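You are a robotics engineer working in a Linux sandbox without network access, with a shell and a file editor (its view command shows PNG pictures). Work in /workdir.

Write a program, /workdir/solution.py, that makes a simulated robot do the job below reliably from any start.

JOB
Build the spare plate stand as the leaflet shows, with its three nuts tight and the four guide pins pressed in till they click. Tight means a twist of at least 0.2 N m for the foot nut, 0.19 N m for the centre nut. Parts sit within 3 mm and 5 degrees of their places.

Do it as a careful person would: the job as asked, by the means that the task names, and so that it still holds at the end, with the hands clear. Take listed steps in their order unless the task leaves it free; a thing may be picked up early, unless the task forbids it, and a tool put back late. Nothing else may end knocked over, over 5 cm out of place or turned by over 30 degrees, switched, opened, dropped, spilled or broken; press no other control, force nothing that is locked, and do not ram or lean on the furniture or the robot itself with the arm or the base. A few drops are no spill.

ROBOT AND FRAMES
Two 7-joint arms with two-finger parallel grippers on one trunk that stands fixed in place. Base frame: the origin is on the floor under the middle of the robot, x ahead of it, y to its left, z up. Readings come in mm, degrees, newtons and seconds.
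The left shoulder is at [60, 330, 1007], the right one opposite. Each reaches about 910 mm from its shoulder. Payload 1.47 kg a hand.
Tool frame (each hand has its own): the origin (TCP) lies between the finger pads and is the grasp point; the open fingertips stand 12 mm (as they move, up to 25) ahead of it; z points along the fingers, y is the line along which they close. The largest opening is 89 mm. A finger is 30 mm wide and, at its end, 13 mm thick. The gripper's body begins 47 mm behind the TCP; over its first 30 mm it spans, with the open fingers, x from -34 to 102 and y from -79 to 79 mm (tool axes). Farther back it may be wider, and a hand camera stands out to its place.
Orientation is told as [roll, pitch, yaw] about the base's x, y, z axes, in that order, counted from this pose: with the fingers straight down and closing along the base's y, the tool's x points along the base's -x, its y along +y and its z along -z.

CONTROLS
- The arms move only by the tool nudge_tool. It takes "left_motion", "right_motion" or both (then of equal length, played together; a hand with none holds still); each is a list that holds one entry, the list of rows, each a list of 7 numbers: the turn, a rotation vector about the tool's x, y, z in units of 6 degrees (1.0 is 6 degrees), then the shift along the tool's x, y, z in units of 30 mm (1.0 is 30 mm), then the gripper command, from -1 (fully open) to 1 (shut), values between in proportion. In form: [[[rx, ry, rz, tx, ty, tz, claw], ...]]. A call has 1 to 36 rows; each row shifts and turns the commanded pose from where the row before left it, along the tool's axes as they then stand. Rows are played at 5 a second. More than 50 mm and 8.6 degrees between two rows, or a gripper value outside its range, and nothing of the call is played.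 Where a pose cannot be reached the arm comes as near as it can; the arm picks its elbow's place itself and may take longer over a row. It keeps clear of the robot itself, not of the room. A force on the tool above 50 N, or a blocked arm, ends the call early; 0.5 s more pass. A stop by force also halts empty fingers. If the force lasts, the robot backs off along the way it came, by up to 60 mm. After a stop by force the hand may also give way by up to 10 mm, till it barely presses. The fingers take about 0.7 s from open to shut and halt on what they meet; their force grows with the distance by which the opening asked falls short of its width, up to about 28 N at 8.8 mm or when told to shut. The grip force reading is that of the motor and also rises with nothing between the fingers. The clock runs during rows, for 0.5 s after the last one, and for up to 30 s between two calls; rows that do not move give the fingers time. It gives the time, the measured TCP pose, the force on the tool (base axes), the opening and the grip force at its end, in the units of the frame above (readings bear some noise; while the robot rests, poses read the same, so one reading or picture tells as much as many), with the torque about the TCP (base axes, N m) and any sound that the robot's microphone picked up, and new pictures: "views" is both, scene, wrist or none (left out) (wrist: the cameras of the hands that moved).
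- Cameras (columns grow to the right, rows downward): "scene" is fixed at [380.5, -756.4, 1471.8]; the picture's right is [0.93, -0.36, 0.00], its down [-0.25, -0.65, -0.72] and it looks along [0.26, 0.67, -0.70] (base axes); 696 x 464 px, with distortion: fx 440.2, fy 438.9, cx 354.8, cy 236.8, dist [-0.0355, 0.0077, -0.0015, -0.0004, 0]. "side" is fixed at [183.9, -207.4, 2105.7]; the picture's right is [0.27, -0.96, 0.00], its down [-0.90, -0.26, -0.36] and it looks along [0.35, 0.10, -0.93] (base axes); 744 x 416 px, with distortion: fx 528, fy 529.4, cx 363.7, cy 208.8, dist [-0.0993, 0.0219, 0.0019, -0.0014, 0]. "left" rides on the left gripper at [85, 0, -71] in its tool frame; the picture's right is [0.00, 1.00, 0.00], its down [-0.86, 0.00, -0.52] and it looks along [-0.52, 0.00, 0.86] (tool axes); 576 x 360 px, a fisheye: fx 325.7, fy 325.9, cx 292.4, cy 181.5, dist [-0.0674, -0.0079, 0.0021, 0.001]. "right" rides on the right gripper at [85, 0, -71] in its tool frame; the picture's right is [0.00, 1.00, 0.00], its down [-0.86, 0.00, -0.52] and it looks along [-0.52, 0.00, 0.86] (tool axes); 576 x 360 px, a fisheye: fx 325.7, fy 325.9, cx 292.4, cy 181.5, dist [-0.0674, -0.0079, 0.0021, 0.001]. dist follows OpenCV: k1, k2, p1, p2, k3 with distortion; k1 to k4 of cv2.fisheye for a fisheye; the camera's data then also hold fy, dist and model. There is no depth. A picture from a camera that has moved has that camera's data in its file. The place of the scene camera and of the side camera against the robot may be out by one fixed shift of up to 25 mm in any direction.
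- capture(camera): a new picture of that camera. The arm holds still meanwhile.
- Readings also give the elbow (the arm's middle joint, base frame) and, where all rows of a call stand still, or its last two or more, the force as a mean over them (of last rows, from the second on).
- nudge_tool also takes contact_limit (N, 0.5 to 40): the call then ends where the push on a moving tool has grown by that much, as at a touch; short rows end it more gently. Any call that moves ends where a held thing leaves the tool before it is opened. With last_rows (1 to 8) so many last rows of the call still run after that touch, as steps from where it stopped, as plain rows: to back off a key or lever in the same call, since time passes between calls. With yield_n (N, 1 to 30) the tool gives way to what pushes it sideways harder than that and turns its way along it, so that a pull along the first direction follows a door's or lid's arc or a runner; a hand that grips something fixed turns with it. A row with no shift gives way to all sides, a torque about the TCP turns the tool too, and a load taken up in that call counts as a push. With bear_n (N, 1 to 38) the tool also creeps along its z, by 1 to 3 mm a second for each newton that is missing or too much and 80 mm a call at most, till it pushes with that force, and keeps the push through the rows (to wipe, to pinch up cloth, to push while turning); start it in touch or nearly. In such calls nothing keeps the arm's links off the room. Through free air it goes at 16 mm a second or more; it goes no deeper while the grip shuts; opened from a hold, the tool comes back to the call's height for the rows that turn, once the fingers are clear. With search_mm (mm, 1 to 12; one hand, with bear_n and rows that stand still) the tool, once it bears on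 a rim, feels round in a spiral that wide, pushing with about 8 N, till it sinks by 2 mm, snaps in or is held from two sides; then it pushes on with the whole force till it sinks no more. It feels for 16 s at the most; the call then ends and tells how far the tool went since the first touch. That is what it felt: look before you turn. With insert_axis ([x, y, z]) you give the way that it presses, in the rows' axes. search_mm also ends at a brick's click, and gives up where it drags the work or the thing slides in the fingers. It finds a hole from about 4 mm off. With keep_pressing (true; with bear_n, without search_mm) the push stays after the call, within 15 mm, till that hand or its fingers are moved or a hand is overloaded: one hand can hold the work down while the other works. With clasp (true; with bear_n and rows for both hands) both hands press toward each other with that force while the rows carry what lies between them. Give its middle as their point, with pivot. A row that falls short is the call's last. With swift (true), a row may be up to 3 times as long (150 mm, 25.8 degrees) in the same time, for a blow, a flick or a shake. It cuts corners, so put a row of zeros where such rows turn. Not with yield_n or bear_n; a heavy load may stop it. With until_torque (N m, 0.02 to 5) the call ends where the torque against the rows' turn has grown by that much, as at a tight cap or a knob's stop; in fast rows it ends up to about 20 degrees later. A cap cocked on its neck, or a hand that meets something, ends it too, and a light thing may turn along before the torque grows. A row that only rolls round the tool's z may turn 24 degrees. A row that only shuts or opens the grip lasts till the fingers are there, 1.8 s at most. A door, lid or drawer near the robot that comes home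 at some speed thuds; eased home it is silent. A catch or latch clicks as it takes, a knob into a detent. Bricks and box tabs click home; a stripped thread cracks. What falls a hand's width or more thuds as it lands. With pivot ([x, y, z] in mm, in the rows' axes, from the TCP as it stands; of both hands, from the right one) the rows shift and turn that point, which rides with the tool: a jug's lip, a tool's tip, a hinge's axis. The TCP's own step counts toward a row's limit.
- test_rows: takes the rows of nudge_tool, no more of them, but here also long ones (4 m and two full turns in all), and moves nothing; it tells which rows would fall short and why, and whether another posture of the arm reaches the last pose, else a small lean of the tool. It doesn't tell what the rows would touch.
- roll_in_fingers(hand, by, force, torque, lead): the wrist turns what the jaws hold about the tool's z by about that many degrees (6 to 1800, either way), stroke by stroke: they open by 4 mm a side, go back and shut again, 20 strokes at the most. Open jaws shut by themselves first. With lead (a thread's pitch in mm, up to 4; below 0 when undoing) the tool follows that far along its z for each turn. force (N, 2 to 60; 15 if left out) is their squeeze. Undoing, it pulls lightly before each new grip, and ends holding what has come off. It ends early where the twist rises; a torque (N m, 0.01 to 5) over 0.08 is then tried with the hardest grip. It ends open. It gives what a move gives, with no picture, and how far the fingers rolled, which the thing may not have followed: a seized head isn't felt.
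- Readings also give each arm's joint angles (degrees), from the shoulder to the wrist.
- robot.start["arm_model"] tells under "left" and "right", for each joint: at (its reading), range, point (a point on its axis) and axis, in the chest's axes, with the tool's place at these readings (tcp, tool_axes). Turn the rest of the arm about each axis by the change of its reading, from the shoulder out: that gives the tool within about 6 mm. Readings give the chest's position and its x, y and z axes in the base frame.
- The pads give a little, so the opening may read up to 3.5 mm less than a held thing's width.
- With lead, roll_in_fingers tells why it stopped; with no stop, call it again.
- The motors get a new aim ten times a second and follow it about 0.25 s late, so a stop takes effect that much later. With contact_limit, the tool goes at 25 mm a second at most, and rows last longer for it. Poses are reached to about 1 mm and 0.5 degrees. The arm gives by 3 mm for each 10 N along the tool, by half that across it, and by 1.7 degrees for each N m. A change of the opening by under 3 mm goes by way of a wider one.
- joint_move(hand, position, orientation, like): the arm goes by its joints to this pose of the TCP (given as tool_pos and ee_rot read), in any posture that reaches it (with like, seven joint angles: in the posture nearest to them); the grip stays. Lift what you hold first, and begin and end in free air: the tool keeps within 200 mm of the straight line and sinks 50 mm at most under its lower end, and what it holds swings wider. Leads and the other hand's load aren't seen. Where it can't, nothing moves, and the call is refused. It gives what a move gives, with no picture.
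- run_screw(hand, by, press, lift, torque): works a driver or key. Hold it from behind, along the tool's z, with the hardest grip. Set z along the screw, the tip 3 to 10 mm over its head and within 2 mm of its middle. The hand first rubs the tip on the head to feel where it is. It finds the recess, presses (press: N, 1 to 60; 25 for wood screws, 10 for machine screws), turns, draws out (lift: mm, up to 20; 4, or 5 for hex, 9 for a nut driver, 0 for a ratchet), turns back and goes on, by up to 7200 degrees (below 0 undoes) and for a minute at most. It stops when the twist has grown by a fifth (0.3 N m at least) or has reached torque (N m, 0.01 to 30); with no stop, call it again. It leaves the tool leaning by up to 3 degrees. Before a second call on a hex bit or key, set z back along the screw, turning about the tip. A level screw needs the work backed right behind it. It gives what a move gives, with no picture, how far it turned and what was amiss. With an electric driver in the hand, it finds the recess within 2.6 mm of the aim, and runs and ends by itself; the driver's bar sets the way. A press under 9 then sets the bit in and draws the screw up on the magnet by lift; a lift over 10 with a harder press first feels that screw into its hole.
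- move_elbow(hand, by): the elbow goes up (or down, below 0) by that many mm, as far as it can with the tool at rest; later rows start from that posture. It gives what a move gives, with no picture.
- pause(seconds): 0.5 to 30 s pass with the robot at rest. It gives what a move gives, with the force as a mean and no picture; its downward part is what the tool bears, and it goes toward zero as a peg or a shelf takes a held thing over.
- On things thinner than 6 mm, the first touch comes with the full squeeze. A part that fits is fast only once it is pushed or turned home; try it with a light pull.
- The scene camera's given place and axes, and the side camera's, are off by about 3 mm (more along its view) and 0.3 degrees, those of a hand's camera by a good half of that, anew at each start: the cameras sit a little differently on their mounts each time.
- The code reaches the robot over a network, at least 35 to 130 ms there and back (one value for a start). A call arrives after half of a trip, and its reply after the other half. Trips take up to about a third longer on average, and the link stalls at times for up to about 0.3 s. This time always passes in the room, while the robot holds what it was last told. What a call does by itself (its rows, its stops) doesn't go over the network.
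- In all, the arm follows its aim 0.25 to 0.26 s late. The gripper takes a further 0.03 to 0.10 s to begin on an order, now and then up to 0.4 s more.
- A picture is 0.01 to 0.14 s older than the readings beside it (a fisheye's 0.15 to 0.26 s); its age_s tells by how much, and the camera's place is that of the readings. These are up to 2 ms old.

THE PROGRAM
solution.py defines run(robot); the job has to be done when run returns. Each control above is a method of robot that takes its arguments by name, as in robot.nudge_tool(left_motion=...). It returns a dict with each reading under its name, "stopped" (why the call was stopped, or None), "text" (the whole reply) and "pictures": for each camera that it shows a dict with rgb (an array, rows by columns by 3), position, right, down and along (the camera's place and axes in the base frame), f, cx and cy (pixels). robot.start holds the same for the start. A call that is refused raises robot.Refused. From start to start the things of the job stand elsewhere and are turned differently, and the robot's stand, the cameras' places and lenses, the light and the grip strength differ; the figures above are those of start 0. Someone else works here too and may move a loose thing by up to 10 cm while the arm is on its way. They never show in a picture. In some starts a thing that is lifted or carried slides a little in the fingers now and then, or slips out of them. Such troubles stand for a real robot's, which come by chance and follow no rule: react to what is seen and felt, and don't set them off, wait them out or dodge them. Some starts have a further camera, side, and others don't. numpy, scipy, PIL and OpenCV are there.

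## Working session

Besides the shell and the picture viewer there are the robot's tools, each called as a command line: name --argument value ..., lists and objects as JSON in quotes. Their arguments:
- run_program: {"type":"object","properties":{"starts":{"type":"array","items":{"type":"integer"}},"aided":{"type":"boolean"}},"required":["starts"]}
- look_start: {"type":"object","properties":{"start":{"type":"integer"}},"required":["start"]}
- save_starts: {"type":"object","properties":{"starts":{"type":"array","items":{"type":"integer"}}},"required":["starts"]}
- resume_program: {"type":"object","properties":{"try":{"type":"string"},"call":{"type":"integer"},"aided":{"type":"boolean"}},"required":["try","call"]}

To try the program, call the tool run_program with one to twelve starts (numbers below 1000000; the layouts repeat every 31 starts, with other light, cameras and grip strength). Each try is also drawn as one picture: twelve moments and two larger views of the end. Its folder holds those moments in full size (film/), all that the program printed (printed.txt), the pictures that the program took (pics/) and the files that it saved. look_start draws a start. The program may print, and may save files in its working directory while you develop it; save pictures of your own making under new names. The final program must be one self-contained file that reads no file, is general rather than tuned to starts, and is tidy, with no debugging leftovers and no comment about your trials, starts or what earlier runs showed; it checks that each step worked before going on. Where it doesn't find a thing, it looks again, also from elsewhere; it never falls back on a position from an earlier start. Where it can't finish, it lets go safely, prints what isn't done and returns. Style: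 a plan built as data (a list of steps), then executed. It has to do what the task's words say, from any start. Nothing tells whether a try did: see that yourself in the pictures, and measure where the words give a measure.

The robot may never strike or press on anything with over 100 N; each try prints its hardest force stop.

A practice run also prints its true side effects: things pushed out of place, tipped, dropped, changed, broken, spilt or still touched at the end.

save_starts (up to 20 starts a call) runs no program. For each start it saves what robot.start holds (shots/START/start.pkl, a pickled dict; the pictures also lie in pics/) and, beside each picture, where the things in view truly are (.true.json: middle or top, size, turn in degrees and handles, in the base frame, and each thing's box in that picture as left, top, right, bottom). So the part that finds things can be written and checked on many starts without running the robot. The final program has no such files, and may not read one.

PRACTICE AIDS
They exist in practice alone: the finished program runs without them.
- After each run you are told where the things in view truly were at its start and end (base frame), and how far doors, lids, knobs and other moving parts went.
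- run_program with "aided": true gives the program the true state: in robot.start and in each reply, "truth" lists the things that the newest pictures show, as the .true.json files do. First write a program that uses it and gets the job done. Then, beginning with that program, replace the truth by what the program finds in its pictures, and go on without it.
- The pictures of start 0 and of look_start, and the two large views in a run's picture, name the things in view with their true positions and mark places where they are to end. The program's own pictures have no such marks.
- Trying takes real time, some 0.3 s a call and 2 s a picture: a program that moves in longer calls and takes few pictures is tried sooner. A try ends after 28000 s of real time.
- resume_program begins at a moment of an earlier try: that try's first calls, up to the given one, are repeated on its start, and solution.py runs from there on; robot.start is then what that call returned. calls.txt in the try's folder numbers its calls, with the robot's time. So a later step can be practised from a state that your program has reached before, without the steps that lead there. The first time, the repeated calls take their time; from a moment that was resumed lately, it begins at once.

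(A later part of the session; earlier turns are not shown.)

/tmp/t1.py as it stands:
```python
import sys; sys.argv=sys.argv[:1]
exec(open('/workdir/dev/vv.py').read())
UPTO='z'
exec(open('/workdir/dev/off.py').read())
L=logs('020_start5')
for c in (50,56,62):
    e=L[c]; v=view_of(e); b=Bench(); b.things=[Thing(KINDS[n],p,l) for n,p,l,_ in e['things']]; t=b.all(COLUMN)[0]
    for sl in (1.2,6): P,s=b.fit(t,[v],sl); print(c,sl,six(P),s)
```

```bash
cd /workdir; sed -n 1,300p dev/src/g_job.py
```

```text
# ---------------------------------------------------------------- the work

@dataclass(eq=False)
class Seat:
    """A part's place on its parent, the height above that at which the two meet, and that at which it rests when set down."""
    kind: Kind
    parent: Kind
    place: tuple
    entry: float
    proud: float = 0.0
    torque: float = 0.0


HIGH_LOOKOUTS = ((620, 330), (620, -330), (560, 100), (560, -100), (700, 450), (700, -450))
LOOKOUTS = {"left": ((60, 340), (170, 220), (150, 20), (20, 130)), "right": ((20, -450), (0, -280), (110, -130))}
STILL, SLIDING = (0.3, 0.5, 0.5, 0.3, 0.3, 0.7), (0.3, 0.5, 4, 0.3, 0.3, 0.7)
TILTING, TURNING = (0.3, 0.5, 0.5, 0.3, 3, 0.7), (3, 0.5, 3, 0.5, 4, 1)
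# How a load may have moved in the fingers. Each group is tried only if the fit so far falls that much short of the usual.
SLIPS = (
    (0, [((0, 0, 0, 0, 0, 0), STILL)]),
    (0.03, [((0, 0, -fall, 0, pitch, 0), freedom) for fall in (0, 5)
            for pitch, freedom in ((0, SLIDING), (0, TILTING), (0, TURNING), (8, TURNING), (-8, TURNING))]),
    (0.15, [((0, 0, -fall, 0, 0, 0), SLIDING) for fall in range(10, 51, 5)]),
    (0.15, [((ahead, 0, -fall, 0, pitch, 0), TURNING) for pitch in (0, 8, -8, 16, -16, 26, -26, 40, -40)
            for ahead, fall in ((0, 0), (0, -5), (0, 7), (4, 2), (-4, 2))]),
)
SCATTER = ((0, 0), (0, 0), (1.5, 0), (-1.5, 0), (0, 1.5), (0, -1.5))
STROKE_LIFT = 3.0
ATTEMPTS = 8
# A picture that shows nothing usable can also make the arithmetic fail.
MISHAPS = (Trouble, ArithmeticError, LookupError, ValueError)


class Job:
    def __init__(self, robot):
        self.arms = {hand: Arm(robot, hand) for hand in HANDS}
        self.arm, self.bench = self.arms["left"], Bench()
        self.seated, self.fast, self.stand_is_lost = {}, set(), False
        self.load = self.move = self.origin = self.grasp = self.usual_grasp = self.usual_support = None

    # ---- getting about

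    def use(self, hand):
        if self.arm.hand != hand:
            self.park()
        self.arm = self.arms[hand]
        if self.arm.swivel >= 90:
            self.unwind()
        return self.arm

    def high_pose(self, x, y):
        place = np.array([x, y * side_of(self.arm.hand), 1120])
        return tool(place, outward(self.arm.hand, place))

    def park(self):
        self.travel(self.high_pose(280, 620), OPEN)

    def unwind(self):
        """Brings an arm that has twisted itself back to its usual posture, high above the table."""
        with contextlib.suppress(Trouble):
            self.travel(self.high_pose(520, 450), OPEN)
        self.arm.swing(self.high_pose(520, 450))

    def travel(self, pose, opening=0.0):
        """Takes the hand to a pose by a clear path, changing its opening under way, or first if the goal is too narrow."""
        arm, obstacles = self.arm, self.bench.obstacles(self.load)
        if not self.load and room_around(arm.hand, pose[None], fingers(arm.width), obstacles).min() < 0:
            arm.grip(opening)
        riding = fingers(arm.width) + (self.load.kind.solids.at(inv(self.grasp)) if self.load else fingers(opening))
        path = route(arm.hand, arm.pose, pose, riding, obstacles, self.load and self.bench.pits())
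        early = min(2, len(path) - 1)
        arm.follow(path, [arm.opening] * early + [opening] * (len(path) - early))
        arm.raise_elbow()

    def look_from(self, hand, pose):
        """A view from that pose, or from higher up if there is no room for the hand."""
        poses = np.array(within_reach(hand, [raised(pose, by) for by in (0, 50, 100, 150, 200)]))
        room = room_around(hand, poses, fingers(OPEN), self.bench.obstacles()).min(axis=1)
        self.use(hand)
        self.travel(poses[np.argmax(room.clip(max=15))], OPEN)
        return self.arm.look()

    def close_views(self, place):
        """Three views of whatever is on the table at a place."""
        place = np.append(place[:2], self.bench.top_near(place))
        hand = min(HANDS, key=lambda hand: norm(place - shoulder(hand)) - 80 * (hand == self.arm.hand))
        return [self.look_from(hand, camera_pose(place, 290, outward(hand, place) + turn, pitch))
                for turn, pitch in ((60, 12), (0, 31), (-60, 12))]

    # ---- finding things

    @property
    def base(self):
        return self.bench.all(BASE)[0]

    def lookout(self, offset):
        return camera_pose(self.base.place + (*offset, 0), 400)

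    def find_base(self):
        views = []
        for x, y in HIGH_LOOKOUTS:
            hand, pose = "left" if y > 0 else "right", camera_pose((x, y, TABLE), 540)
            if len(views) < 2:
                self.arm = self.arms[hand]
                self.arm.swing(pose)
                views.append(self.arm.look())
            else:
                views.append(self.look_from(hand, pose))
            if len(views) > 1:
                self.bench = Bench()
                self.bench.measure_room(views)
                if self.bench.discover(views, [BASE]):
                    return
        raise Trouble("the base is nowhere to be seen")

    def survey(self):
        """Looks over the whole table, checks each arm and its camera against the base, and finds all things."""
        views, base = [], self.base
        for hand, offsets in LOOKOUTS.items():
            side = side_of(hand)
            poses = [self.lookout(offset) for offset in offsets]
            poses += [camera_pose(base.place + (0, 30 * side, 13), 280, 180 + turn * side, pitch)
                      for turn, pitch in ((0, 5), (90, 15), (-90, 15))]
            own = [self.look_from(hand, pose) for pose in poses]
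            mount, pose, support = calibrate(base.pose, own, Solids())
            if support < 0.5:
                self.stand_is_lost = True
                raise Trouble(f"the {hand} camera does not show the base clearly")
            base.pose = base.pose if views else pose
            self.arm.mount, self.arm.offset = mount, self.arm.offset + base.place - pose[:3, 3]
            for view in own:
                view.mount, view.given = mount, shifted(view.given, base.place - pose[:3, 3])
            views += own
        self.bench.discover(views, (COLUMN, CARRIER, SLIDE, HOLDER, REST, RAIL, FOOT_NUT, PIN, CENTRE_NUT))

    def examine(self, kind, place, seat=None):
        """Looks closely at a place for a missing part, which may also have come to sit in the seat."""
        views = self.close_views(place)
        if not (seat and seat.kind is kind and self.confirm(seat, views, 0.72)):
            self.bench.discover(views, [kind], place, enough=1.9)

    def search(self, seat=None):
        """Looks again for any part whose place is not known, first where it was last seen, and for the rest that the carrier hid."""
        bench, views = self.bench, []
        for kind in bench.missing((REST, *PARTS)):
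            if kind in bench.last_seen:
                self.examine(kind, bench.last_seen.pop(kind), seat)
        places = [(hand, self.lookout(offset)) for hand, offsets in LOOKOUTS.items() for offset in offsets]
        for hand, pose in sorted(places, key=lambda place: (place[0] != self.arm.hand, norm(place[1] - self.arm.pose))):
            if not bench.missing(PARTS):
                return
            views.append(self.look_from(hand, pose))
            bench.review(views[-1])
            for thing in bench.discover(views, bench.missing(PARTS)) if len(views) > 1 else ():
                bench.forget(thing)
                self.examine(thing.kind.upright, thing.place, seat)

    def sight_stand(self, view, piece=None):
        """Brings the stand's place up to date from a view: first as a whole, then by the piece that matters, if it shows well."""
        seen = self.bench.track_stand([view])
        note("stand", *DEV["stand"])
        if not seen:
            self.stand_is_lost = True
            raise Trouble("the stand is not where it was")
        if piece and len(outline(piece.kind, piece.pose, view, self.bench.solids(piece))[0]) > 30:
            pose, support = refine(piece.kind, piece.pose, [view], self.bench.solids(piece), (1, 1, 0.2, 0.05, 0.05, 1), CLOSE)
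            if support > 0.6:
                self.bench.move_stand(piece, pose)

    # ---- picking up

    def still_there(self, thing, view):
        """Fits a part afresh to a view, and tells whether it lies as the plan took it to."""
        pose, support = self.bench.fit(thing, [view], 1.2)
        if support < 0.85:
            pose, support = max((pose, support), self.bench.fit(thing, [view], 6), key=lambda fit: fit[1] + 0.1 * (fit[0] is pose))
        if support < 0.5:
            self.bench.disprove(thing)
            return False
        shift, thing.pose = thing.distance_from(pose), pose
        return not self.bench.turn_over(thing, view) and shift < 4

    def approach(self, move):
        """Brings the open hand round the part. Returns False if things are no longer as the plan took them to be."""
        thing, arm = move.thing, self.use(move.hand)
        self.travel(raised(thing.pose @ move.held, HOVER), move.grip.opening)
        view = arm.look()
        if self.bench.review(view) or not self.still_there(thing, view):
            return False
        for height in (HOVER / 2, 4):
            if arm.feel(raised(thing.pose @ move.held, height), 8):
                self.bench.disprove(thing)
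                raise Trouble(f"the hand met something on its way down to the {thing.kind.name}")
        if not self.still_there(thing, arm.look()):
            arm.go(raised(arm.pose, HOVER))
            return False
        arm.settle(thing.pose @ move.held, 1.0)
        return True

    def take(self, move):
        """Shuts the hand on the part, sees how it sits between the fingers and lifts it a little."""
        thing, arm = move.thing, self.arm
        arm.grip(0)
        if thing.kind in FLAT_RAILS and 0.9 < abs(arm.width - move.grip.width) < 3 and abs(arm.width - 17) < 2:
            thing.kind = RAIL if arm.width > 17 else RAIL_ON_SIDE
            raise Trouble("the rail's width shows that it lies another way up")
        view = arm.look()
        miss = inv(move.held) @ inv(thing.pose) @ arm.pose
        guess = arm.pose @ inv(move.held @ frame(miss[:3, 3] * (1, 0, 1), pitch=math.degrees(math.asin(miss[0, 2]))))
        freedom = (1.5, 0.5, 1 if thing.is_propped else 0.3, 0.3, 0.7, 0 if thing.kind.is_round else 1)
        thing.pose, support = refine(thing.kind, guess, [view], self.bench.solids(thing), freedom, WIDE, self.pivot())
        if support < 0.5 or not -3.5 < arm.width - move.grip.width < 2.5:
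            self.bench.disprove(thing)
            raise Trouble(f"the fingers did not get a proper hold of the {thing.kind.name}")
        if thing.kind is CARRIER:
            self.bench.last_seen[REST] = thing.place
        self.load, self.origin, self.usual_support = thing, thing.pose, support
        self.grasp = self.usual_grasp = inv(thing.pose) @ arm.pose
        arm.go(raised(arm.pose, 25), 12)

    def pivot(self):
        """The level frame between the finger pads, about whose y axis a held part may turn."""
        return frame(apply(self.arm.pose, (0, 0, 15)), tool_angles(self.arm.pose)[0])

    def see_load(self, view):
        """Finds how the load sits in the hand, where it may have slid down or turned. Returns whether it could."""
        thing, pivot, expected = self.load, self.pivot(), self.arm.pose @ inv(self.usual_grasp)
        kind, others, region = thing.kind, self.bench.solids(thing), view.covered_by(thing.kind.solids.at(expected), 20)
        best_score = best_support = -np.inf
        for shortfall, trials in SLIPS:
            for change, freedom in trials if best_support < self.usual_support - shortfall else ():
                pose, support = refine(kind, pivot @ twist(change) @ inv(pivot) @ expected, [view], others, freedom, WIDE, pivot)
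                shift = apply(pose - expected, (0, 0, kind.height / 2))
                doubt = 0.05 * norm(shift * (1, 1, 0.3 if shift[2] < 0 else 1)) + 0.025 * turn_between(pose, expected)
                score = support + view.overlap(kind, pose, region) - min(doubt, 0.35)
                if score > best_score:
                    best_score, best_support, thing.pose = score, support, pose
        DEV["support"] = best_support
        if best_support < 0.45 or self.arm.width < self.move.grip.width - 4:
            return False
        self.grasp = inv(thing.pose) @ self.arm.pose
        if thing.distance_from(expected) > 2:
            self.usual_grasp = self.grasp
        return True

    # ---- setting down

    def withdraw(self):
        """Rises until the fingertips are above whatever stands between them, as far as the arm reaches."""
        pose = self.arm.pose
        self.rise(np.clip(self.bench.top_near(pose[:3, 3]) + 40 - pose[2, 3], 30, 110))

    def rise(self, height, step=20.0):
        arm = self.arm
        while height > 30 and Posture(arm.hand, raised(arm.pose, height)).stretch[0] > FULL_STRETCH:
            height -= 10
        arm.go(raised(arm.pose, height), step)

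    def let_go(self):
        """Opens the hand and rises. Returns what it held."""
        arm, thing = self.arm, self.load
        arm.ease()
        thing.pose, self.load = arm.pose @ inv(self.grasp), None
        arm.grip(self.move.grip.opening)
        self.withdraw()
        return thing

    def set_down(self, goal, is_tipped=False):
        """Lowers the load until it touches and lets go. If it has swung round in the fingers, it is lowered as it hangs."""
        arm = self.arm

        def has_swung():
            return turn_between(self.grasp, self.move.held) > 20

        def over(height):
            return raised(goal, height) @ (self.move.held if has_swung() else self.grasp)

        self.travel(over(90 if has_swung() else 45))
        self.see_load(arm.look())
        if arm.width < EMPTY:
            raise Trouble(f"the {self.load.kind.name} is no longer in the hand")
        arm.feel(over(22), 8) or arm.feel(over(8), 8) or arm.feel(over(-12 if has_swung() else -5), 4, 4)
        thing = self.let_go()
        if is_tipped:
            goal = max(goal @ symmetries(thing.kind) @ tipping(thing.kind), key=lambda pose: pose[2, 2])
            thing.kind, goal[2, 3] = thing.kind.becomes, TABLE
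        thing.pose = goal
        self.still_there(thing, arm.look())

    def set_in(self, seat):
        """Lines the load up with its seat by sight and lowers it by feel, trying a little aside if it meets the rim."""
        arm, thing, parent, clicks = self.arm, self.load, self.parent_of(seat), self.arm.clicks
        inside = inv(parent.pose) @ self.move.goal

        def over(height, offset=(0, 0)):
            return shifted(parent.pose @ inside, self.pivot()[:3, :3] @ (*offset, height)) @ self.grasp

        def height():
```

```bash
cd /workdir; sed -n 301,600p dev/src/g_job.py
```

```text
            return (arm.pose @ inv(self.grasp) - parent.pose @ inside)[2, 3]

        def take_aim():
            view = arm.look()
            if not self.see_load(view):
                raise Trouble(f"the {thing.kind.name} has slipped in the hand")
            self.sight_stand(view, parent)

        self.fast.discard(seat)
        self.travel(over(seat.entry + 22))
        take_aim()
        for tried, offset in enumerate(SCATTER):
            arm.go(over(seat.entry + 9))
            take_aim()
            if tried and thing.distance_from(arm.pose @ inv(self.move.held)) > 6:
                raise Trouble(f"the {thing.kind.name} has shifted in the hand and does not go into its place")
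            arm.settle(over(seat.entry + 4, offset), 0.6, inv(self.grasp)[:3, 3])
            arm.feel(over(max(seat.entry - 7, seat.proud - 2), offset), 4, 3)
            note("height", height())
            self.sink(seat, height)
            for force, highest in ((16, 10), (24, 6.5)) if thing.kind is PIN else ():
                if arm.clicks == clicks and height() < highest:
                    arm.bear(force)
                    note("pressed", force, height(), arm.clicks - clicks)
                if arm.clicks > clicks:
                    self.fast.add(seat)
            if seat in self.fast or thing.kind is not PIN and height() < seat.proud + 3:
                self.bench.forget(self.let_go())
                if not self.confirm(seat, [arm.look()]):
                    raise Trouble(f"the {thing.kind.name} is not seen in its place")
                return
            arm.ease()
            arm.go(raised(arm.pose, max(seat.entry + 9 - height(), 3)), 10)
        self.stand_is_lost = True
        raise Trouble(f"the {thing.kind.name} does not go into its place")

    def sink(self, seat, height):
        """Lowers the load for as long as it makes way, giving way a little sideways wherever it catches."""
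        arm, before, start = self.arm, np.inf, self.arm.pose
        while seat.proud + 1.5 < height() < before - 0.5 and norm((arm.pose - start)[:2, 3]) < 5:
            before = height()
            if before < seat.entry - 3:
                arm.feel(raised(arm.pose, seat.proud - 3 - before), 9)
                note("height feel", height())
            if height() > seat.proud + 1.5:
                arm.bear(7)
                note("height bear", height())

    def confirm(self, seat, views, least_support=0.5):
        """Checks by sight whether a part sits in a seat, and notes it if so. A pin that has not clicked counts as loose."""
        thing = Thing(seat.kind, raised(self.place_of(seat), 0 if seat in self.fast else seat.proud))
        pose, support = refine(thing.kind, thing.pose, views, self.bench.solids(), (1, 1, 0.5, 0.3, 0.3, 1), CLOSE)
        shares = [self.bench.share(thing, view, thing.kind.colours) for view in views]
        note("confirm", thing.kind.name, float(support), thing.distance_from(pose), np.array(shares))
        if support < least_support or thing.distance_from(pose) > 3 or any(share < 0.3 for share in shares):
            return False
        thing.pose = frame((*pose[:2, 3], thing.place[2]), heading(pose[:3, 0]))
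        self.bench.things.append(thing)
        if thing.kind is not PIN or seat in self.fast:
            thing.loose, self.seated[seat] = False, thing
        return True

    def carry_out(self, move, seat=None):
        self.move = move
        if not self.approach(move):
            return
        if move.purpose == "twist":
            self.arm.grip(0)
            self.arm.grip(move.grip.opening)
            self.withdraw()
            self.bench.forget(move.thing)
            return
        self.take(move)
        if move.purpose == "fit":
            self.set_in(seat)
        else:
            self.set_down(move.goal, move.purpose == "tip")

    # ---- after trouble

    def recover(self):
        """Gets the hand free and clear, putting back what it still holds, and makes the planner try another grip."""
        arm, thing = self.arm, self.load
        arm.ease()
        if self.move:
            self.move.grip.cost += 1
        if thing:
            arm.grip(0)
            thing.pose = arm.pose @ inv(self.grasp)
        if thing and arm.width >= EMPTY:
            rises = np.arange(15, 91, 15)
            room = thing.kind.solids.gaps(np.array([raised(thing.pose, by) for by in rises]), self.bench.solids(thing))
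            self.rise(rises[np.argmax(room.min(axis=1).clip(max=5))], 12)
            self.set_down(self.origin)
        else:
            if arm.opening == 0 and arm.width >= EMPTY:
                arm.grip(min(arm.width + 10, OPEN))
            self.load = None
            if thing:
                note("DROP", thing.kind.name, six(thing.pose))
                self.bench.forget(thing)
            with contextlib.suppress(Trouble):
                self.rise(np.clip(TABLE + 300 - arm.pose[2, 3], 0, HOVER))
            if arm.swivel > 45:
                self.unwind()
        if self.stand_is_lost:
            self.stand_is_lost = not self.bench.find_stand([self.look_from(arm.hand, self.lookout((0, y))) for y in (80, -80)])

    def attempt(self, title, action, *details):
        """Carries out one step of the plan, again and again if there is trouble. Returns whether it is done."""
        for attempt in range(ATTEMPTS):
            try:
                if attempt:
                    self.recover()
                action(self, *details)
                return True
            except MISHAPS as trouble:
                print(f"{title}: {trouble}")
        return False

    def give_up(self):
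        """Leaves nothing in the hand and takes it away."""
        def set_down_here():
            if self.load:
                self.arm.feel(raised(self.arm.pose, TABLE - self.arm.pose[2, 3]), 5)
                self.let_go()

        for action in (self.recover, set_down_here, self.park):
            try:
                action()
            except MISHAPS as trouble:
                print(f"giving up: {trouble}")

    # ---- the steps

    def parent_of(self, seat):
        return self.bench.all(seat.parent)[0]

    def place_of(self, seat):
        return self.parent_of(seat).pose @ frame(seat.place)

    def fit(self, seat):
        """Brings a part into a seat, by way of whatever moves that takes."""
        for _ in range(16):
            if seat not in self.seated:
                self.search(seat)
            if seat in self.seated:
                return
            move = plan_move(self.bench, self.bench.all(seat.kind, loose=True), self.place_of(seat), seat.entry + 20)
            if move is None:
                for thing in self.bench.all(seat.kind, loose=True):
                    self.bench.forget(thing)
                raise Trouble(f"no {seat.kind.name} is within reach")
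            self.carry_out(move, seat)
        raise Trouble(f"the {seat.kind.name} is still not in its place")

    def make_room(self, *seats):
        """Moves aside a part that stands where the hand must swing to turn these nuts."""
        def roomy():
            strokes = [plan_strokes(self.bench, seat.kind, self.place_of(seat), self.seated.get(seat)) for seat in seats]
            return all(stroke and stroke.first - stroke.last > 45 for stroke in strokes)

        for _ in range(4):
            self.search()
            move = not roomy() and plan_clearing(self.bench, [self.place_of(seat)[:3, 3] for seat in seats], roomy)
            if not move:
                return
            self.carry_out(move)

    def fetch(self, *kinds):
        """Brings nearer those parts of these kinds that the finished stand would put out of reach."""
        for _ in range(5):
            self.search()
            moves = (plan_fetching(self.bench, thing) for kind in kinds for thing in self.bench.all(kind, loose=True))
            move = next(filter(None, moves), None)
            if not move:
                return
            self.carry_out(move)

    def tighten(self, seat):
        """Turns a nut down stroke by stroke. Once it resists, goes on in small steps until the twist reads high enough."""
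        self.make_room(seat)
        nut = self.seated[seat]
        plan = plan_strokes(self.bench, seat.kind, self.place_of(seat), nut)
        if plan is None:
            raise Trouble(f"there is no room to turn the {seat.kind.name}")
        arm, opening = self.use(plan.hand), plan.grip.opening
        note("strokes", plan.hand, tool_angles(plan.grip.pose)[1], plan.first, plan.last, plan.entry)

        def sweep(start, end):
            return [frame(self.place_of(seat)[:3, 3] + (0, 0, STROKE_LIFT), yaw) @ plan.grip.pose
                    for yaw in np.linspace(start, end, math.ceil(abs(start - end) / 6) + 1)]

        self.travel(raised(sweep(plan.entry, plan.first)[0], 25), opening)
        self.sight_stand(arm.look(), self.parent_of(seat))
        stroke, axis = sweep(plan.first, plan.last), self.place_of(seat)[:3, 3]
        if arm.feel(sweep(plan.entry, plan.first)[0], 8):
            raise Trouble(f"the hand met something on its way down to the {seat.kind.name}")
        arm.follow(sweep(plan.entry, plan.first))
        turns, resists, firm = 0.0, False, 0
        while firm < 3:
            if turns > seat.proud + 4:
                raise Trouble(f"the {seat.kind.name} does not get tight")
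            start = None
            if resists:
                twists = self.turn_in_steps(axis, min(plan.first - plan.last, 60))
                note("twists", turns, np.array(twists))
                firm, resists = firm + sum(twist > seat.torque + 0.02 for twist in twists), max(twists) > 0.15
            else:
                stopped = arm.play(stroke[:1] + stroke, [opening] + [0] * len(stroke), until_torque=0.22)
                resists, start = stopped or arm.torque_about(axis) > 0.12 or turns > seat.proud + 1, None if stopped else stroke[-1]
            here = plan.first + wrap(tool_angles(arm.pose)[0] - plan.first)
            turns += max(plan.first - here, 10) / 360
            back = [arm.pose if start is None else start] + sweep(here, plan.first if firm < 3 else plan.entry)[1:]
            arm.follow(back, [opening] * len(back), start)
        self.withdraw()
        view, nut.pose = arm.look(), self.place_of(seat)
        self.sight_stand(view)
        pose, support = refine(nut.kind, raised(nut.pose, 2), [view], self.bench.solids(nut), (1, 1, 3, 0, 0, 0), WIDE)
        if support > 0.6 and pose[2, 3] - nut.place[2] > seat.proud - 1.5:
            raise Trouble(f"the {seat.kind.name} is stiff but not down on its seat")
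        self.fast.add(seat)

    def turn_in_steps(self, axis, angle):
        """Grips a nut and turns it 5 degrees at a time, giving way to sideways force. Returns the twist after each step."""
        arm, twists = self.arm, []
        arm.grip(0)
        for _ in range(round(angle / 5)):
            arm.follow([shifted(turned(arm.pose, axis, -5), arm.force * GIVE)])
            twists.append(arm.torque_about(axis))
        return twists

    def inspect(self, *seats):
        """Looks at the finished stand and fits again whichever of these parts is out of its place."""
        views = self.close_views(self.base.place)
        self.sight_stand(views[1], self.parent_of(seats[0]))
        for seat in seats:
            if seat in self.seated:
                self.bench.forget(self.seated.pop(seat))
                self.confirm(seat, views)
            self.fit(seat)


COLUMN_SEAT = Seat(COLUMN, BASE, (0, 0, 13), 21)
FOOT_NUT_SEATS = [Seat(FOOT_NUT, BASE, (x, y, 19), 15, 6, 0.2) for x, y in pair(78)]
SLIDE_SEAT = Seat(SLIDE, COLUMN, (0, 0, 81), 55)
CARRIER_SEAT = Seat(CARRIER, SLIDE, (0, 0, 68), 23)
CENTRE_NUT_SEAT = Seat(CENTRE_NUT, SLIDE, (0, 0, 78), 13, 6.5, 0.19)
RAIL_SEATS = [Seat(RAIL, CARRIER, (0, y, 10), 7) for y in (31.5, -31.5)]
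PIN_SEATS = [Seat(PIN, CARRIER, (x, y, 2), 8, 4) for x, y in corners(62, 50)]

PLAN = [
    ("find the base", Job.find_base),
    ("find the parts", Job.survey),
    ("set the column on the base", Job.fit, COLUMN_SEAT),
    ("make room for the foot nuts", Job.make_room, *FOOT_NUT_SEATS),
    ("put on the first foot nut", Job.fit, FOOT_NUT_SEATS[0]),
    ("tighten the first foot nut", Job.tighten, FOOT_NUT_SEATS[0]),
    ("put on the second foot nut", Job.fit, FOOT_NUT_SEATS[1]),
    ("tighten the second foot nut", Job.tighten, FOOT_NUT_SEATS[1]),
    ("put the slide in the column", Job.fit, SLIDE_SEAT),
    ("bring far parts nearer", Job.fetch, CENTRE_NUT, RAIL, PIN),
    ("lay the carrier on the slide", Job.fit, CARRIER_SEAT),
    ("put on the centre nut", Job.fit, CENTRE_NUT_SEAT),
    ("tighten the centre nut", Job.tighten, CENTRE_NUT_SEAT),
    *((f"lay rail {number}", Job.fit, seat) for number, seat in enumerate(RAIL_SEATS, 1)),
    *((f"press in guide pin {number}", Job.fit, seat) for number, seat in enumerate(PIN_SEATS, 1)),
    ("check the rails and pins", Job.inspect, *RAIL_SEATS, *PIN_SEATS),
    ("take the hands away", Job.park),
]


def run(robot):
    job = Job(robot)
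    for number, step in enumerate(PLAN):
        if not job.attempt(*step):
            job.give_up()
            print("Not done:", ", ".join(title for title, *_ in PLAN[number:]))
            return
    print("The stand is built.")
```

```bash
cd /workdir; for s in 95 99 102 101 106; do echo "=== $s"; cat runs/033_start$s/printed.txt | grep -v '^\s*\[' | head -40; done; ls runs/033_start95
```

```text
=== 95
set the column on the base: the part slipped out of the left hand
set the column on the base: no column is within reach
set the column on the base: no column is within reach
set the column on the base: no column is within reach
set the column on the base: no column is within reach
set the column on the base: no column is within reach
set the column on the base: no column is within reach
set the column on the base: no column is within reach
Not done: set the column on the base, make room for the foot nuts, put on the first foot nut, tighten the first foot nut, put on the second foot nut, tighten the second foot nut, put the slide in the column, bring far parts nearer, lay the carrier on the slide, put on the centre nut, tighten the centre nut, lay rail 1, lay rail 2, press in guide pin 1, press in guide pin 2, press in guide pin 3, press in guide pin 4, check the rails and pins, take the hands away
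END call 142 t 441 real 700 cpu 240
=== 99
make room for the foot nuts: the part slipped out of the left hand
lay rail 1: the part slipped out of the left hand
lay rail 1: the rail's width shows that it lies another way up
lay rail 2: the left arm was stopped in row 6 (left hand): the arm was blocked (hand on something outside); the commanded pose is now the measured one
lay rail 2: no rail is within reach
lay rail 2: no rail is within reach
lay rail 2: no rail is within reach
lay rail 2: no rail is within reach
lay rail 2: no rail is within reach
lay rail 2: no rail is within reach
lay rail 2: the right arm was stopped in row 25 (right hand): the force on the tool passed its limit at 56 N (the readings are from after the stop); the commanded pose is now the measured one
Not done: lay rail 2, press in guide pin 1, press in guide pin 2, press in guide pin 3, press in guide pin 4, check the rails and pins, take the hands away
END call 898 t 2676 real 3326 cpu 1018
=== 102
lay the carrier on the slide: the part slipped out of the left hand
lay the carrier on the slide: no carrier is within reach
lay the carrier on the slide: no carrier is within reach
lay the carrier on the slide: no carrier is within reach
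lay the carrier on the slide: no carrier is within reach
lay the carrier on the slide: no carrier is within reach
lay the carrier on the slide: no carrier is within reach
lay the carrier on the slide: no carrier is within reach
Not done: lay the carrier on the slide, put on the centre nut, tighten the centre nut, lay rail 1, lay rail 2, press in guide pin 1, press in guide pin 2, press in guide pin 3, press in guide pin 4, check the rails and pins, take the hands away
END call 634 t 1896 real 2454 cpu 741
=== 101
put on the first foot nut: the hand met something on its way down to the foot nut
tighten the first foot nut: the left arm was stopped in row 13 (left hand): the force on the tool passed its limit at 50 N (the readings are from after the stop); the commanded pose is now the measured one
The stand is built.
END call 685 t 1481 real 1891 cpu 154
=== 106
set the column on the base: the column has shifted in the hand and does not go into its place
put on the second foot nut: the part slipped out of the left hand
lay rail 1: the part slipped out of the left hand
lay rail 2: the fingers did not get a proper hold of the rail on its side
lay rail 2: a move of the left arm was refused: row 25 steps farther than a row can; nothing moved
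press in guide pin 3: the part slipped out of the right hand
The stand is built.
END call 1041 t 2132 real 2506 cpu 293
calls.txt
film
film.png
pics
printed.txt
solution.py
states.pkl
trace.txt
views.pkl
```

```bash
cd /workdir; cat dev/debug.py; cat dev/mk.py; cat dev/off.py; cat dev/t1.py
```

```text
# ======== dev only
import pickle, time, base64, zlib, traceback, sys
np.set_printoptions(precision=2, suppress=True, linewidth=200)
LOG = []
DEV = dict(calls=CALL0, job=None, t=0, truth={})
def note(*a):
    print(f"  [{DEV['calls']} {DEV['t']:.0f}]", *[np.round(x, 2) if isinstance(x, (float, np.ndarray)) else x for x in a], flush=True)
def six(P):
    return np.r_[P[:3, 3], Rotation.from_matrix(P[:3, :3]).as_euler('xyz', degrees=True)]
class Spy:
    def __init__(s, robot): s.r = robot; s.start = robot.start; s.Refused = robot.Refused
    def __getattr__(s, name):
        def call(**k):
            r = getattr(s.r, name)(**k); DEV['calls'] += 1; DEV['t'] = r.get('time', DEV['t']) or DEV['t']
            h = 'left' if 'left_motion' in k else 'right' if 'right_motion' in k else k.get('hand') or (DEV['job'].arm.hand if DEV['job'].arm else 'left')
            if name == 'capture':
                DEV['pic'] = r['pictures'][k['camera']]; DEV['truth'] = r.get('truth')
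            else:
                extra = [l[:160] for l in r['text'].split('\n') if l and not l.startswith(('left_', 'right_', 'time', 'chest', 'left joints', 'right joints', 'stopped in', 'stops so far'))]
                opts = {a: b for a, b in k.items() if 'motion' not in a and a not in ('hand', 'like', 'position', 'orientation')}
                n = len(k[h + '_motion'][0]) if name == 'nudge_tool' else ''
                msg = f"{name[:5]} {h[0]}{n} {opts or ''} {r[h + '_tool_pos']} {r[h + '_ee_rot']} F{r[h + '_ft_force']} T{r[h + '_torque']} w{r[h + '_gripper_width']} {r[h + '_finger_force']} J{[round(j) for j in r[h + '_joint angles'][:3]]} {(r['stopped'] or '').replace('stopped in ', 'STOP ').replace(' hand', '').replace('the force on the tool changed by as much as was asked', 'contact').replace('; the commanded pose is now the measured one', '')[:170]} {extra or ''}"
                CALLS.write(f"{DEV['calls']} {DEV['t']} {msg}\n"); CALLS.flush()
            return r
        return call
CALLS = open('trace.txt', 'w')
_print = print
def print(*a, **k):
    k.pop('flush', None); _print(*a, **k, file=CALLS); CALLS.flush()
    if not (a and str(a[0]).startswith('  [')): _print(*a, **k)
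_look = Arm.look
def look(self):
    v = _look(self); j = DEV['job']
    LOG.append(dict(call=DEV['calls'], hand=self.hand, pic=DEV['pic'], pose=self.pose, width=self.width, mount=self.mount, offset=self.offset, truth=DEV['truth'], by=sys._getframe(1).f_code.co_name,
                    things=[(t.kind.name, t.pose.copy(), t.loose, t is j.load) for t in j.bench.things]))
    return v
Arm.look = look
_refine = refine
def refine(kind, pose, views, *a, **k):
    P, s = _refine(kind, pose, views, *a, **k)
    who = sys._getframe(1).f_code.co_name; who2 = sys._getframe(2).f_code.co_name
    if who2 not in ('discover', 'best_match') and who != 'track_stand' and who != 'see_load' and who2 != 'see_load':
        ref = k.get('pivot', frame(pose[:3, 3])); ref = frame(pose[:3, 3]) @ np.block([[ref[:3, :3], np.zeros((3, 1))], [np.zeros((1, 3)), np.ones((1, 1))]])
        note('fit', who2, who, kind.name, six(P), 'change', six(inv(ref) @ P @ inv(pose) @ ref), 'sup', float(s))
        if LOG: LOG[-1].setdefault('fits', []).append((kind.name, pose.copy(), P.copy(), s, who))
    return P, s
_see = Job.see_load
def see_load(self, view):
    guess = self.arm.pose @ inv(self.usual_grasp); ref = frame(guess[:3, 3], tool_angles(self.arm.pose)[0]); s = -1.0
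    try:
        return _see(self, view)
    finally:
        P = self.load.pose; s = DEV['support']
        tr = [(t['centre'], t['yaw'], t['tilt']) for t in DEV['truth'] or [] if t['name'].split()[-1] == self.load.kind.name.split()[-1] and norm(np.array(t['centre']) - apply(P, (0, 0, self.load.kind.height / 2))) < 45]
        note('load', self.load.kind.name, 'change', six(inv(ref) @ P @ inv(guess) @ ref), 'sup', float(s), 'mid', apply(P, (0, 0, self.load.kind.height / 2)), *tr)
        LOG[-1].setdefault('fits', []).append((self.load.kind.name, guess.copy(), P.copy(), s, 'load'))
Job.see_load = see_load
_plan_move = plan_move
def plan_move(*a, **k):
    t = time.process_time(); m = _plan_move(*a, **k)
    if m: note('plan', m.purpose, m.hand, m.thing.kind.name, six(m.thing.pose), 'lean', tool_angles(m.grip.pose)[1], 'cost', float(m.cost), 'goal', m.goal[:3, 3], 'cpu', time.process_time() - t)
    return m
_discover = Bench.discover
def discover(self, views, kinds, *a, **k):
    t = time.process_time(); found = _discover(self, views, kinds, *a, **k)
    note('discover', sys._getframe(1).f_code.co_name, len(views), [k.name for k in kinds] if len(kinds) < 5 else '', '->', *[f'{f.kind.name} {six(f.pose).round(0)}' for f in found if len(kinds) < 5], 'cpu', time.process_time() - t)
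    return found
Bench.discover = discover
KINDS = {k.name: k for k in globals().values() if isinstance(k, Kind)}
def seats(): return list({id(d): d for st in FULL_PLAN for d in st[2:] if isinstance(d, Seat)}.values())
def freeze(job):
    b = job.bench
    return dict(things=[(t.kind.name, t.pose, t.loose) for t in b.things], room=(b.room.poses, b.room.halves, b.room.rounds), xs=b.xs, ys=b.ys,
                seated={(s.kind.name, s.place): b.things.index(t) for s, t in job.seated.items() if t in b.things}, arm=job.arm and job.arm.hand,
                arms={h: (a.opening, a.mount, a.offset) for h, a in job.arms.items()}, fast=[(s.kind.name, s.place) for s in job.fast], last={k.name: v for k, v in b.last_seen.items()})
def thaw(job, d):
    b = job.bench; b.things = [Thing(KINDS[n], p, l) for n, p, l in d['things']]; b.room = Solids(*d['room']); b.xs, b.ys = d['xs'], d['ys']
    job.seated = {s: b.things[d['seated'][s.kind.name, s.place]] for s in seats() if (s.kind.name, s.place) in d['seated']}
    job.arm = job.arms.get(d['arm'], job.arm); job.fast = {s for s in seats() if (s.kind.name, s.place) in d.get('fast', [])}; b.last_seen = {KINDS[k]: v for k, v in d.get('last', {}).items()}
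    for h, a in job.arms.items(): a.opening, a.mount, a.offset = d['arms'][h]
FULL_PLAN = list(PLAN); STATES = {}
def wrapped(i, title, action):
    def f(job, *d):
        print(f"STEP {i} call {DEV['calls']} t {DEV['t']:.0f} real {time.time() - T0:.0f} {title}", flush=True) if VERBOSE else note(f'STEP {i} {title}')
        STATES.setdefault(i, (DEV['calls'], freeze(job))); pickle.dump(STATES, open('states.pkl', 'wb'))
        action(job, *d)
        if i == 1:
            for t in job.bench.things: note(t.kind.name, six(t.pose))
            note('mounts', *[np.r_[six(a.mount), a.offset] for a in job.arms.values()])
    return f
PLAN = [(st[0], wrapped(i, st[0], st[1]), *st[2:]) for i, st in enumerate(PLAN) if i not in SKIP and FIRST <= i < (LAST or 99)]
_init = Job.__init__
def init(self, robot):
    _init(self, robot); DEV['job'] = self
    if STATE: thaw(self, pickle.loads(zlib.decompress(base64.b64decode(STATE))))
Job.__init__ = init
_run = run
def run(robot):
    global T0
    T0 = time.time()
    try:
        (EXPERIMENT if 'EXPERIMENT' in globals() else _run)(Spy(robot))
    except Exception:
        print(traceback.format_exc()[-500:])
    print(f"END call {DEV['calls']} t {DEV['t']:.0f} real {time.time() - T0:.0f} cpu {time.process_time():.0f}")
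    try: STATES['end'] = (DEV['calls'], freeze(DEV['job'])); pickle.dump(STATES, open('states.pkl', 'wb'))
    except Exception: pass
    for e in LOG: e['pic'] = dict(e['pic'], rgb=cv2.imencode('.png', np.asarray(e['pic']['rgb'], np.uint8))[1])
    pickle.dump(LOG, open('views.pkl', 'wb'))
_attempt = Job.attempt
def attempt(self, title, action, *details):
    def guarded(job, *d):
        try: action(job, *d)
        except Trouble: raise
        except Exception: print('EXC', traceback.format_exc()[-700:]); raise
    return _attempt(self, title, guarded, *details)
Job.attempt = attempt
# usage: mk.py [final] | [from=RUN:STEP] [last=N] [exp=file] [quiet]
import sys,pickle,base64,zlib
sys.path.insert(0,'/workdir/dev')
from load import source
a=dict(x.split('=') if '=' in x else (x,1) for x in sys.argv[1:])
s=source()
if 'final' not in a:
    first,state,call=0,'',0
    if 'from' in a:
        run,step=a['from'].split(':'); step=step if step=='end' else int(step)
        call,d=pickle.load(open(f'/workdir/runs/{run}/states.pkl','rb'))[step]; first=int(a.get('first',0 if step=='end' else step))
        if 'forget' in a:
            i=[n for n,p,l in d['things']].index(a['forget']); d['things'].pop(i); d['seated']={k:v-(v>i) for k,v in d['seated'].items()}; d['last'][a['forget']]=__import__('numpy').array(eval(a['at'])+(740.,))
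        call=int(a.get('call',call)); d['arm']=a.get('arm',d['arm'])
        state=base64.b64encode(zlib.compress(pickle.dumps(d))).decode(); print('resume',run,'call',call)
    s+=f"\n\nSKIP=[{a.get('skip','')}]\nFIRST,LAST,CALL0,STATE,VERBOSE={first},{a.get('last')},{call},'{state}',{'quiet' not in a}\n"+open('/workdir/dev/debug.py').read()
    if 'exp' in a: s+=open(a['exp']).read()
if 'final' in a: s=''.join(l for l in s.splitlines(True) if not l.strip().startswith(('note(','DEV[')))
open('/workdir/solution.py','w').write(s); compile(s,'solution.py','exec')
import sys,pickle,time,os; sys.path.insert(0,'/workdir/dev')
from load import source
exec(source())
np.set_printoptions(precision=1,suppress=True,linewidth=190)
KINDS={k.name:k for k in list(globals().values()) if isinstance(k,Kind)}
def six(P): return np.r_[P[:3,3],Rotation.from_matrix(P[:3,:3]).as_euler('xyz',degrees=True)]
def state(run,step):
    d=pickle.load(open(f'/workdir/runs/{run}/states.pkl','rb'))[step][1]; b=Bench()
    b.things=[Thing(KINDS[n],p,l) for n,p,l in d['things']]; b.room=Solids(*d['room']); b.xs,b.ys=d['xs'],d['ys']; return b
DEV={}
def note(*a): print(*a)
exec(open('/workdir/dev/off.py').read())
b=state('032_start95','end'); t=[t for t in b.all(RAIL,True)][0]; print(t.kind.name,six(t.pose))
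goal=max((b.all(CARRIER)[0].pose@frame((0,y,10)) for y in (31.5,-31.5)),key=lambda p:p[0,3])
for kind,pose in ((t.kind,t.pose),(RAIL_ON_SIDE,frame((627.38,306.13,740),27.97)),(RAIL_UPSIDE_DOWN,frame((500,-150,740),60))):
    t.kind,t.pose=kind,pose
    for i in range(6):
        t0=time.time(); m=plan_move(b,[t],goal,27)
        print(t.kind.name,m and (m.purpose,m.hand,round(m.cost,1),tool_angles(t.pose@m.held),six(m.goal)),'%.0fs'%(time.time()-t0),flush=True)
        if not m or m.purpose=='fit': break
        g=m.goal
        if m.purpose=='tip':
            g=max(g@symmetries(t.kind)@tipping(t.kind),key=lambda p:p[2,2]); t.kind,g[2,3]=t.kind.becomes,TABLE
        t.pose=g
```

```bash
cd /workdir; grep -n "STEP 2" -A40 runs/033_start95/trace.txt | cut -c1-260 | head -70
```

```text
57:  [48 85] STEP 2 set the column on the base
58-  [48 85] plan fit left column [774.95 384.39 740.     0.     0.    82.21] lean 25.0 cost 2.45 goal [629.61  75.51 753.  ] cpu 0.03
59-49 115.9 nudge r28  [277.4, -618.4, 1119.1] [-0.2, -0.1, 127.1] F[0.3, 0.2, -0.6] T[-0.01, 0.0, 0.01] w89.0 0.1 J[-21, -24, -24]  
60-50 121.1 nudge l22  [773.7, 382.9, 911.9] [-0.2, 25.1, -97.5] F[0.5, -0.2, -1.3] T[0.01, 0.01, 0.01] w54.1 0.1 J[2, 58, 4]  
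61-51 122.1 pause l {'seconds': 0.5} [773.6, 382.6, 912.8] [0.0, 25.1, -97.4] F[-0.4, 0.1, -1.1] T[0.02, -0.04, -0.02] w54.1 0.1 J[2, 58, 4]  
62-  [52 122] fit still_there fit column [775.17 384.72 740.     0.     0.    82.09] change [ 0.22  0.33  0.    0.    0.   -0.12] sup 0.94
63-53 125.0 nudge l2 {'contact_limit': 8} [775.8, 382.9, 882.0] [-0.1, 25.1, -97.9] F[-0.6, 0.2, -0.8] T[0.0, -0.03, 0.0] w54.1 0.0 J[0, 59, 8]  
64-54 126.5 nudge l2 {'contact_limit': 8} [774.1, 381.3, 856.6] [0.1, 24.7, -97.9] F[0.5, -0.6, -0.4] T[0.01, -0.01, -0.02] w54.1 0.1 J[0, 58, 8]  
65-55 127.6 pause l {'seconds': 0.5} [774.3, 381.2, 856.9] [0.2, 24.7, -97.9] F[0.2, 1.1, 0.3] T[-0.02, 0.02, 0.01] w54.1 0.1 J[0, 58, 8]  
66-  [56 128] fit still_there fit column [775.6  384.47 740.     0.     0.    82.32] change [ 0.43 -0.25  0.    0.    0.    0.23] sup 0.91
67-57 128.6 nudge l1  [776.3, 381.0, 852.7] [-0.1, 25.1, -98.0] F[0.4, -0.4, 0.9] T[-0.02, -0.01, 0.01] w54.1 0.0 J[0, 60, 8]  
68-58 129.4 nudge l1  [773.9, 382.6, 852.3] [-0.2, 25.1, -97.5] F[0.5, 0.2, -0.4] T[0.0, 0.02, 0.01] w54.1 0.1 J[0, 59, 8]  
69-59 130.1 nudge l1  [775.7, 380.9, 852.7] [0.1, 24.7, -97.9] F[-0.1, -0.2, -0.6] T[0.01, 0.01, 0.02] w54.1 0.1 J[0, 59, 8]  
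70-60 131.6 nudge l1  [775.5, 380.7, 853.2] [0.3, 24.9, -97.8] F[-0.3, -0.2, 0.4] T[0.04, 0.02, -0.03] w43.0 25.7 J[0, 59, 8]  
71-61 132.6 pause l {'seconds': 0.5} [775.5, 380.7, 853.2] [0.3, 24.9, -97.9] F[0.8, -0.7, 0.1] T[0.06, 0.04, 0.02] w43.0 25.8 J[0, 59, 8]  
72-  [62 133] fit carry_out take column [776.54 384.66 739.95  -0.06  -0.14  82.08] change [-0.02  0.31 -0.05  0.17  0.19  0.11] sup 0.93
73-63 134.4 nudge l3  [776.1, 381.5, 878.3] [0.3, 24.8, -97.8] F[-1.2, 0.2, -5.6] T[-0.03, -0.01, 0.0] w43.0 26.0 J[0, 58, 8]  
74-64 136.6 nudge l28  [756.5, 340.2, 970.3] [-0.2, 25.1, -120.7] F[-0.4, -0.5, 0.9] T[-0.02, 0.04, 0.03] w0.0 21.2 J[-1, 39, 11] STOP row 8 (left): the held thing left the tool 
75-set the column on the base: the part slipped out of the left hand
76-65 137.3 nudge l1  [756.7, 340.5, 968.5] [-0.3, 24.9, -120.8] F[0.0, -0.2, -0.2] T[0.0, 0.0, -0.01] w0.0 21.6 J[-1, 39, 11]  
77-  [65 137] DROP column [758.26 344.3  855.25   0.48  -0.14  59.43]
78-66 138.6 nudge l3  [757.0, 340.3, 1028.3] [-0.3, 24.9, -120.8] F[-1.0, -0.3, -0.1] T[0.01, 0.02, 0.01] w0.0 21.5 J[0, 40, 11]  
79:  [66 139] STEP 2 set the column on the base
80-67 141.0 nudge l5  [772.9, 367.0, 927.2] [0.0, 12.1, -119.1] F[0.7, 1.3, -0.7] T[-0.02, -0.02, 0.0] w88.6 0.1 J[-6, 52, 13]  
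81-68 142.0 pause l {'seconds': 0.5} [772.7, 367.1, 927.1] [0.0, 12.1, -119.1] F[-0.8, 0.9, 0.1] T[0.04, -0.01, -0.04] w88.6 0.1 J[-6, 52, 13]  
82-70 145.6 nudge l10  [720.7, 344.0, 925.8] [-0.1, 31.0, -178.6] F[0.2, -0.3, -0.5] T[0.01, -0.01, -0.03] w88.6 0.0 J[-29, 25, 29]  
83-71 146.6 pause l {'seconds': 0.5} [720.6, 344.0, 925.7] [-0.1, 31.0, -178.6] F[-0.2, 0.7, -0.5] T[0.0, 0.0, 0.01] w88.6 0.0 J[-29, 25, 29]  
84-73 149.7 nudge l10  [771.9, 322.3, 926.4] [0.0, 12.0, 121.3] F[0.7, 0.1, -0.6] T[0.0, 0.02, -0.02] w88.6 0.1 J[-22, 57, 44]  
85-74 150.8 move_ l {'by': 150} [771.8, 322.2, 926.2] [0.1, 12.0, 121.3] F[0.5, 0.1, -0.2] T[0.0, 0.03, -0.04] w88.6 0.1 J[-13, 52, 21]  ['left hand out of reach, approached as far as the arm can: row 1']
86-75 151.9 pause l {'seconds': 0.5} [771.8, 322.0, 926.0] [0.1, 12.0, 121.3] F[-0.7, 0.0, -0.3] T[0.02, -0.01, -0.01] w88.6 0.0 J[-13, 52, 21]  
87-  [76 152] fit examine confirm column [629.49  75.42 753.03  -0.    -0.02  90.  ] change [-0.13 -0.09  0.03  0.02 -0.    0.14] sup 0.06
88-  [76 152] confirm column 0.06 0.35 [nan nan  0.]
89-  [76 152] discover examine 3 ['column'] -> column lying flat [871. 368. 740.   0.   0. -11.] cpu 30.22
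90-set the column on the base: no column is within reach
91-77 182.9 nudge l2  [771.6, 322.8, 956.8] [0.2, 12.0, 121.3] F[0.0, 0.0, -0.8] T[-0.03, 0.0, 0.03] w88.6 0.1 J[-12, 53, 21]  
92:  [77 183] STEP 2 set the column on the base
93-78 187.3 nudge l18  [777.1, 381.9, 928.3] [0.0, 12.2, -117.2] F[-0.2, 0.1, 0.0] T[0.0, -0.01, 0.05] w88.6 0.1 J[3, 54, -8]  
94-79 188.3 pause l {'seconds': 0.5} [777.0, 381.9, 928.8] [0.0, 12.2, -117.3] F[-0.9, -0.8, 0.9] T[0.0, 0.0, 0.0] w88.6 0.1 J[3, 54, -8]  
95-81 191.2 nudge l10  [835.5, 365.7, 924.5] [-0.1, 31.0, -177.5] F[-0.8, 0.5, 0.4] T[-0.03, 0.04, 0.02] w88.6 0.0 J[-8, 45, 8]  
96-82 192.3 pause l {'seconds': 0.5} [835.5, 365.3, 924.7] [0.0, 31.0, -177.4] F[-1.0, 0.7, 0.2] T[0.0, 0.03, -0.02] w88.6 0.0 J[-8, 45, 8]  
97-84 195.3 nudge l10  [778.9, 344.8, 925.9] [-0.3, 12.2, 122.3] F[-0.6, -0.2, -0.2] T[0.03, 0.02, 0.02] w88.6 0.0 J[-15, 55, 25]  
98-85 196.3 pause l {'seconds': 0.5} [778.9, 344.7, 925.6] [-0.2, 12.2, 122.4] F[-0.5, -0.4, 0.2] T[0.02, -0.03, -0.01] w88.6 0.0 J[-15, 55, 25]  
99-  [86 196] fit examine confirm column [629.42  75.56 753.03  -0.01  -0.01  90.03] change [-0.19  0.05  0.03  0.01 -0.01  0.17] sup 0.08
100-  [86 196] confirm column 0.08 0.48 [nan nan  0.]
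101-  [86 196] discover examine 3 ['column'] -> column lying flat [871. 368. 740.   0.   0. -11.] cpu 25.98
102-set the column on the base: no column is within reach
103-87 226.0 nudge l2  [778.9, 343.9, 956.2] [-0.2, 12.2, 122.5] F[0.1, 0.0, -0.2] T[0.04, -0.01, 0.01] w88.6 0.0 J[-13, 57, 24]  
104:  [87 226] STEP 2 set the column on the base
105-88 230.2 nudge l18  [778.2, 385.4, 931.0] [0.1, 12.2, -117.3] F[0.6, -0.2, 1.6] T[-0.03, 0.03, 0.01] w88.6 0.3 J[1, 54, -4]  
106-89 231.2 pause l {'seconds': 0.5} [777.8, 384.7, 926.6] [-0.2, 11.9, -117.5] F[0.7, 0.3, 0.8] T[0.03, 0.03, 0.02] w88.6 0.0 J[1, 55, -4]  
107-91 234.2 nudge l10  [833.7, 365.2, 925.6] [0.1, 30.9, -177.1] F[0.7, -0.5, 0.1] T[0.01, 0.0, -0.01] w88.6 0.0 J[-12, 45, 14]  
108-92 235.2 pause l {'seconds': 0.5} [833.7, 365.3, 926.1] [0.1, 30.9, -177.1] F[0.7, -0.3, 0.2] T[0.02, 0.0, -0.02] w88.6 0.0 J[-12, 45, 14]  
109-94 238.2 nudge l10  [779.6, 342.7, 926.9] [-0.2, 12.2, 122.6] F[0.0, 0.5, 0.5] T[0.01, -0.02, 0.0] w88.6 0.0 J[-17, 56, 30]  
110-95 239.5 move_ l {'by': 150} [779.6, 342.7, 926.9] [-0.2, 12.2, 122.7] F[-0.6, -0.5, 0.3] T[-0.01, 0.0, 0.05] w88.6 0.0 J[-17, 56, 30]  ['left hand out of reach, approached as far as the arm can: row 1']
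111-96 240.5 pause l {'seconds': 0.5} [779.6, 342.7, 926.9] [-0.2, 12.2, 122.7] F[0.1, 0.1, 0.8] T[0.02, 0.01, -0.01] w88.6 0.1 J[-17, 56, 30]  
112-  [97 240] fit examine confirm column [629.47  75.69 753.    -0.01   0.01  89.98] change [-0.15  0.18 -0.   -0.01 -0.01  0.12] sup 0.13
113-  [97 240] confirm column 0.13 0.34 [nan nan  0.]
114-  [97 240] discover examine 3 ['column'] -> column lying flat [870. 368. 740.   0.   0. -11.] cpu 25.04
115-set the column on the base: no column is within reach
116-98 269.2 nudge l2  [779.0, 343.1, 958.1] [-0.2, 12.2, 122.7] F[-0.2, 0.0, 0.0] T[0.02, -0.02, 0.0] w88.6 0.1 J[-14, 58, 30]  
117:  [98 269] STEP 2 set the column on the base
118-99 273.2 nudge l17  [777.9, 382.7, 929.5] [0.3, 12.3, -117.4] F[-0.6, 0.8, 1.5] T[-0.02, -0.01, 0.03] w88.6 0.0 J[-1, 54, 1]  
119-100 274.3 pause l {'seconds': 0.5} [777.3, 382.4, 926.6] [0.0, 12.1, -117.5] F[-0.7, 0.4, -0.9] T[-0.02, -0.06, -0.01] w88.6 0.0 J[-1, 54, 1]  
120-102 277.2 nudge l10  [836.0, 368.5, 924.5] [-0.4, 31.0, -177.7] F[-1.1, 0.7, -0.2] T[-0.01, 0.0, 0.0] w88.6 0.1 J[-15, 46, 18]  
121-103 278.3 pause l {'seconds': 0.5} [836.0, 367.8, 924.9] [-0.4, 31.0, -177.6] F[-0.4, 0.3, 0.2] T[0.01, -0.02, 0.02] w88.6 0.0 J[-15, 46, 18]  
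122-105 281.2 nudge l10  [778.9, 345.8, 927.3] [0.3, 12.2, 122.7] F[0.3, 0.1, -0.7] T[-0.07, 0.0, 0.02] w88.6 0.0 J[-18, 58, 34]  
123-106 282.2 move_ l {'by': 150} [778.2, 345.0, 927.3] [0.3, 11.9, 122.9] F[-0.6, 0.1, -0.6] T[-0.03, 0.0, -0.02] w88.6 0.1 J[-15, 56, 26]  ['left hand out of reach, approached as far as the arm can: row 1']
124-107 283.2 pause l {'seconds': 0.5} [778.3, 344.9, 927.4] [0.3, 11.9, 122.9] F[0.4, 0.3, -0.5] T[0.01, -0.01, -0.03] w88.6 0.1 J[-15, 56, 26]  
125-  [108 283] fit examine confirm column [629.22  75.66 753.05  -0.01  -0.01  90.3 ] change [-0.4   0.16  0.05  0.01 -0.01  0.44] sup 0.12
126-  [108 283] confirm column 0.12 1.13 [nan nan  0.]
```

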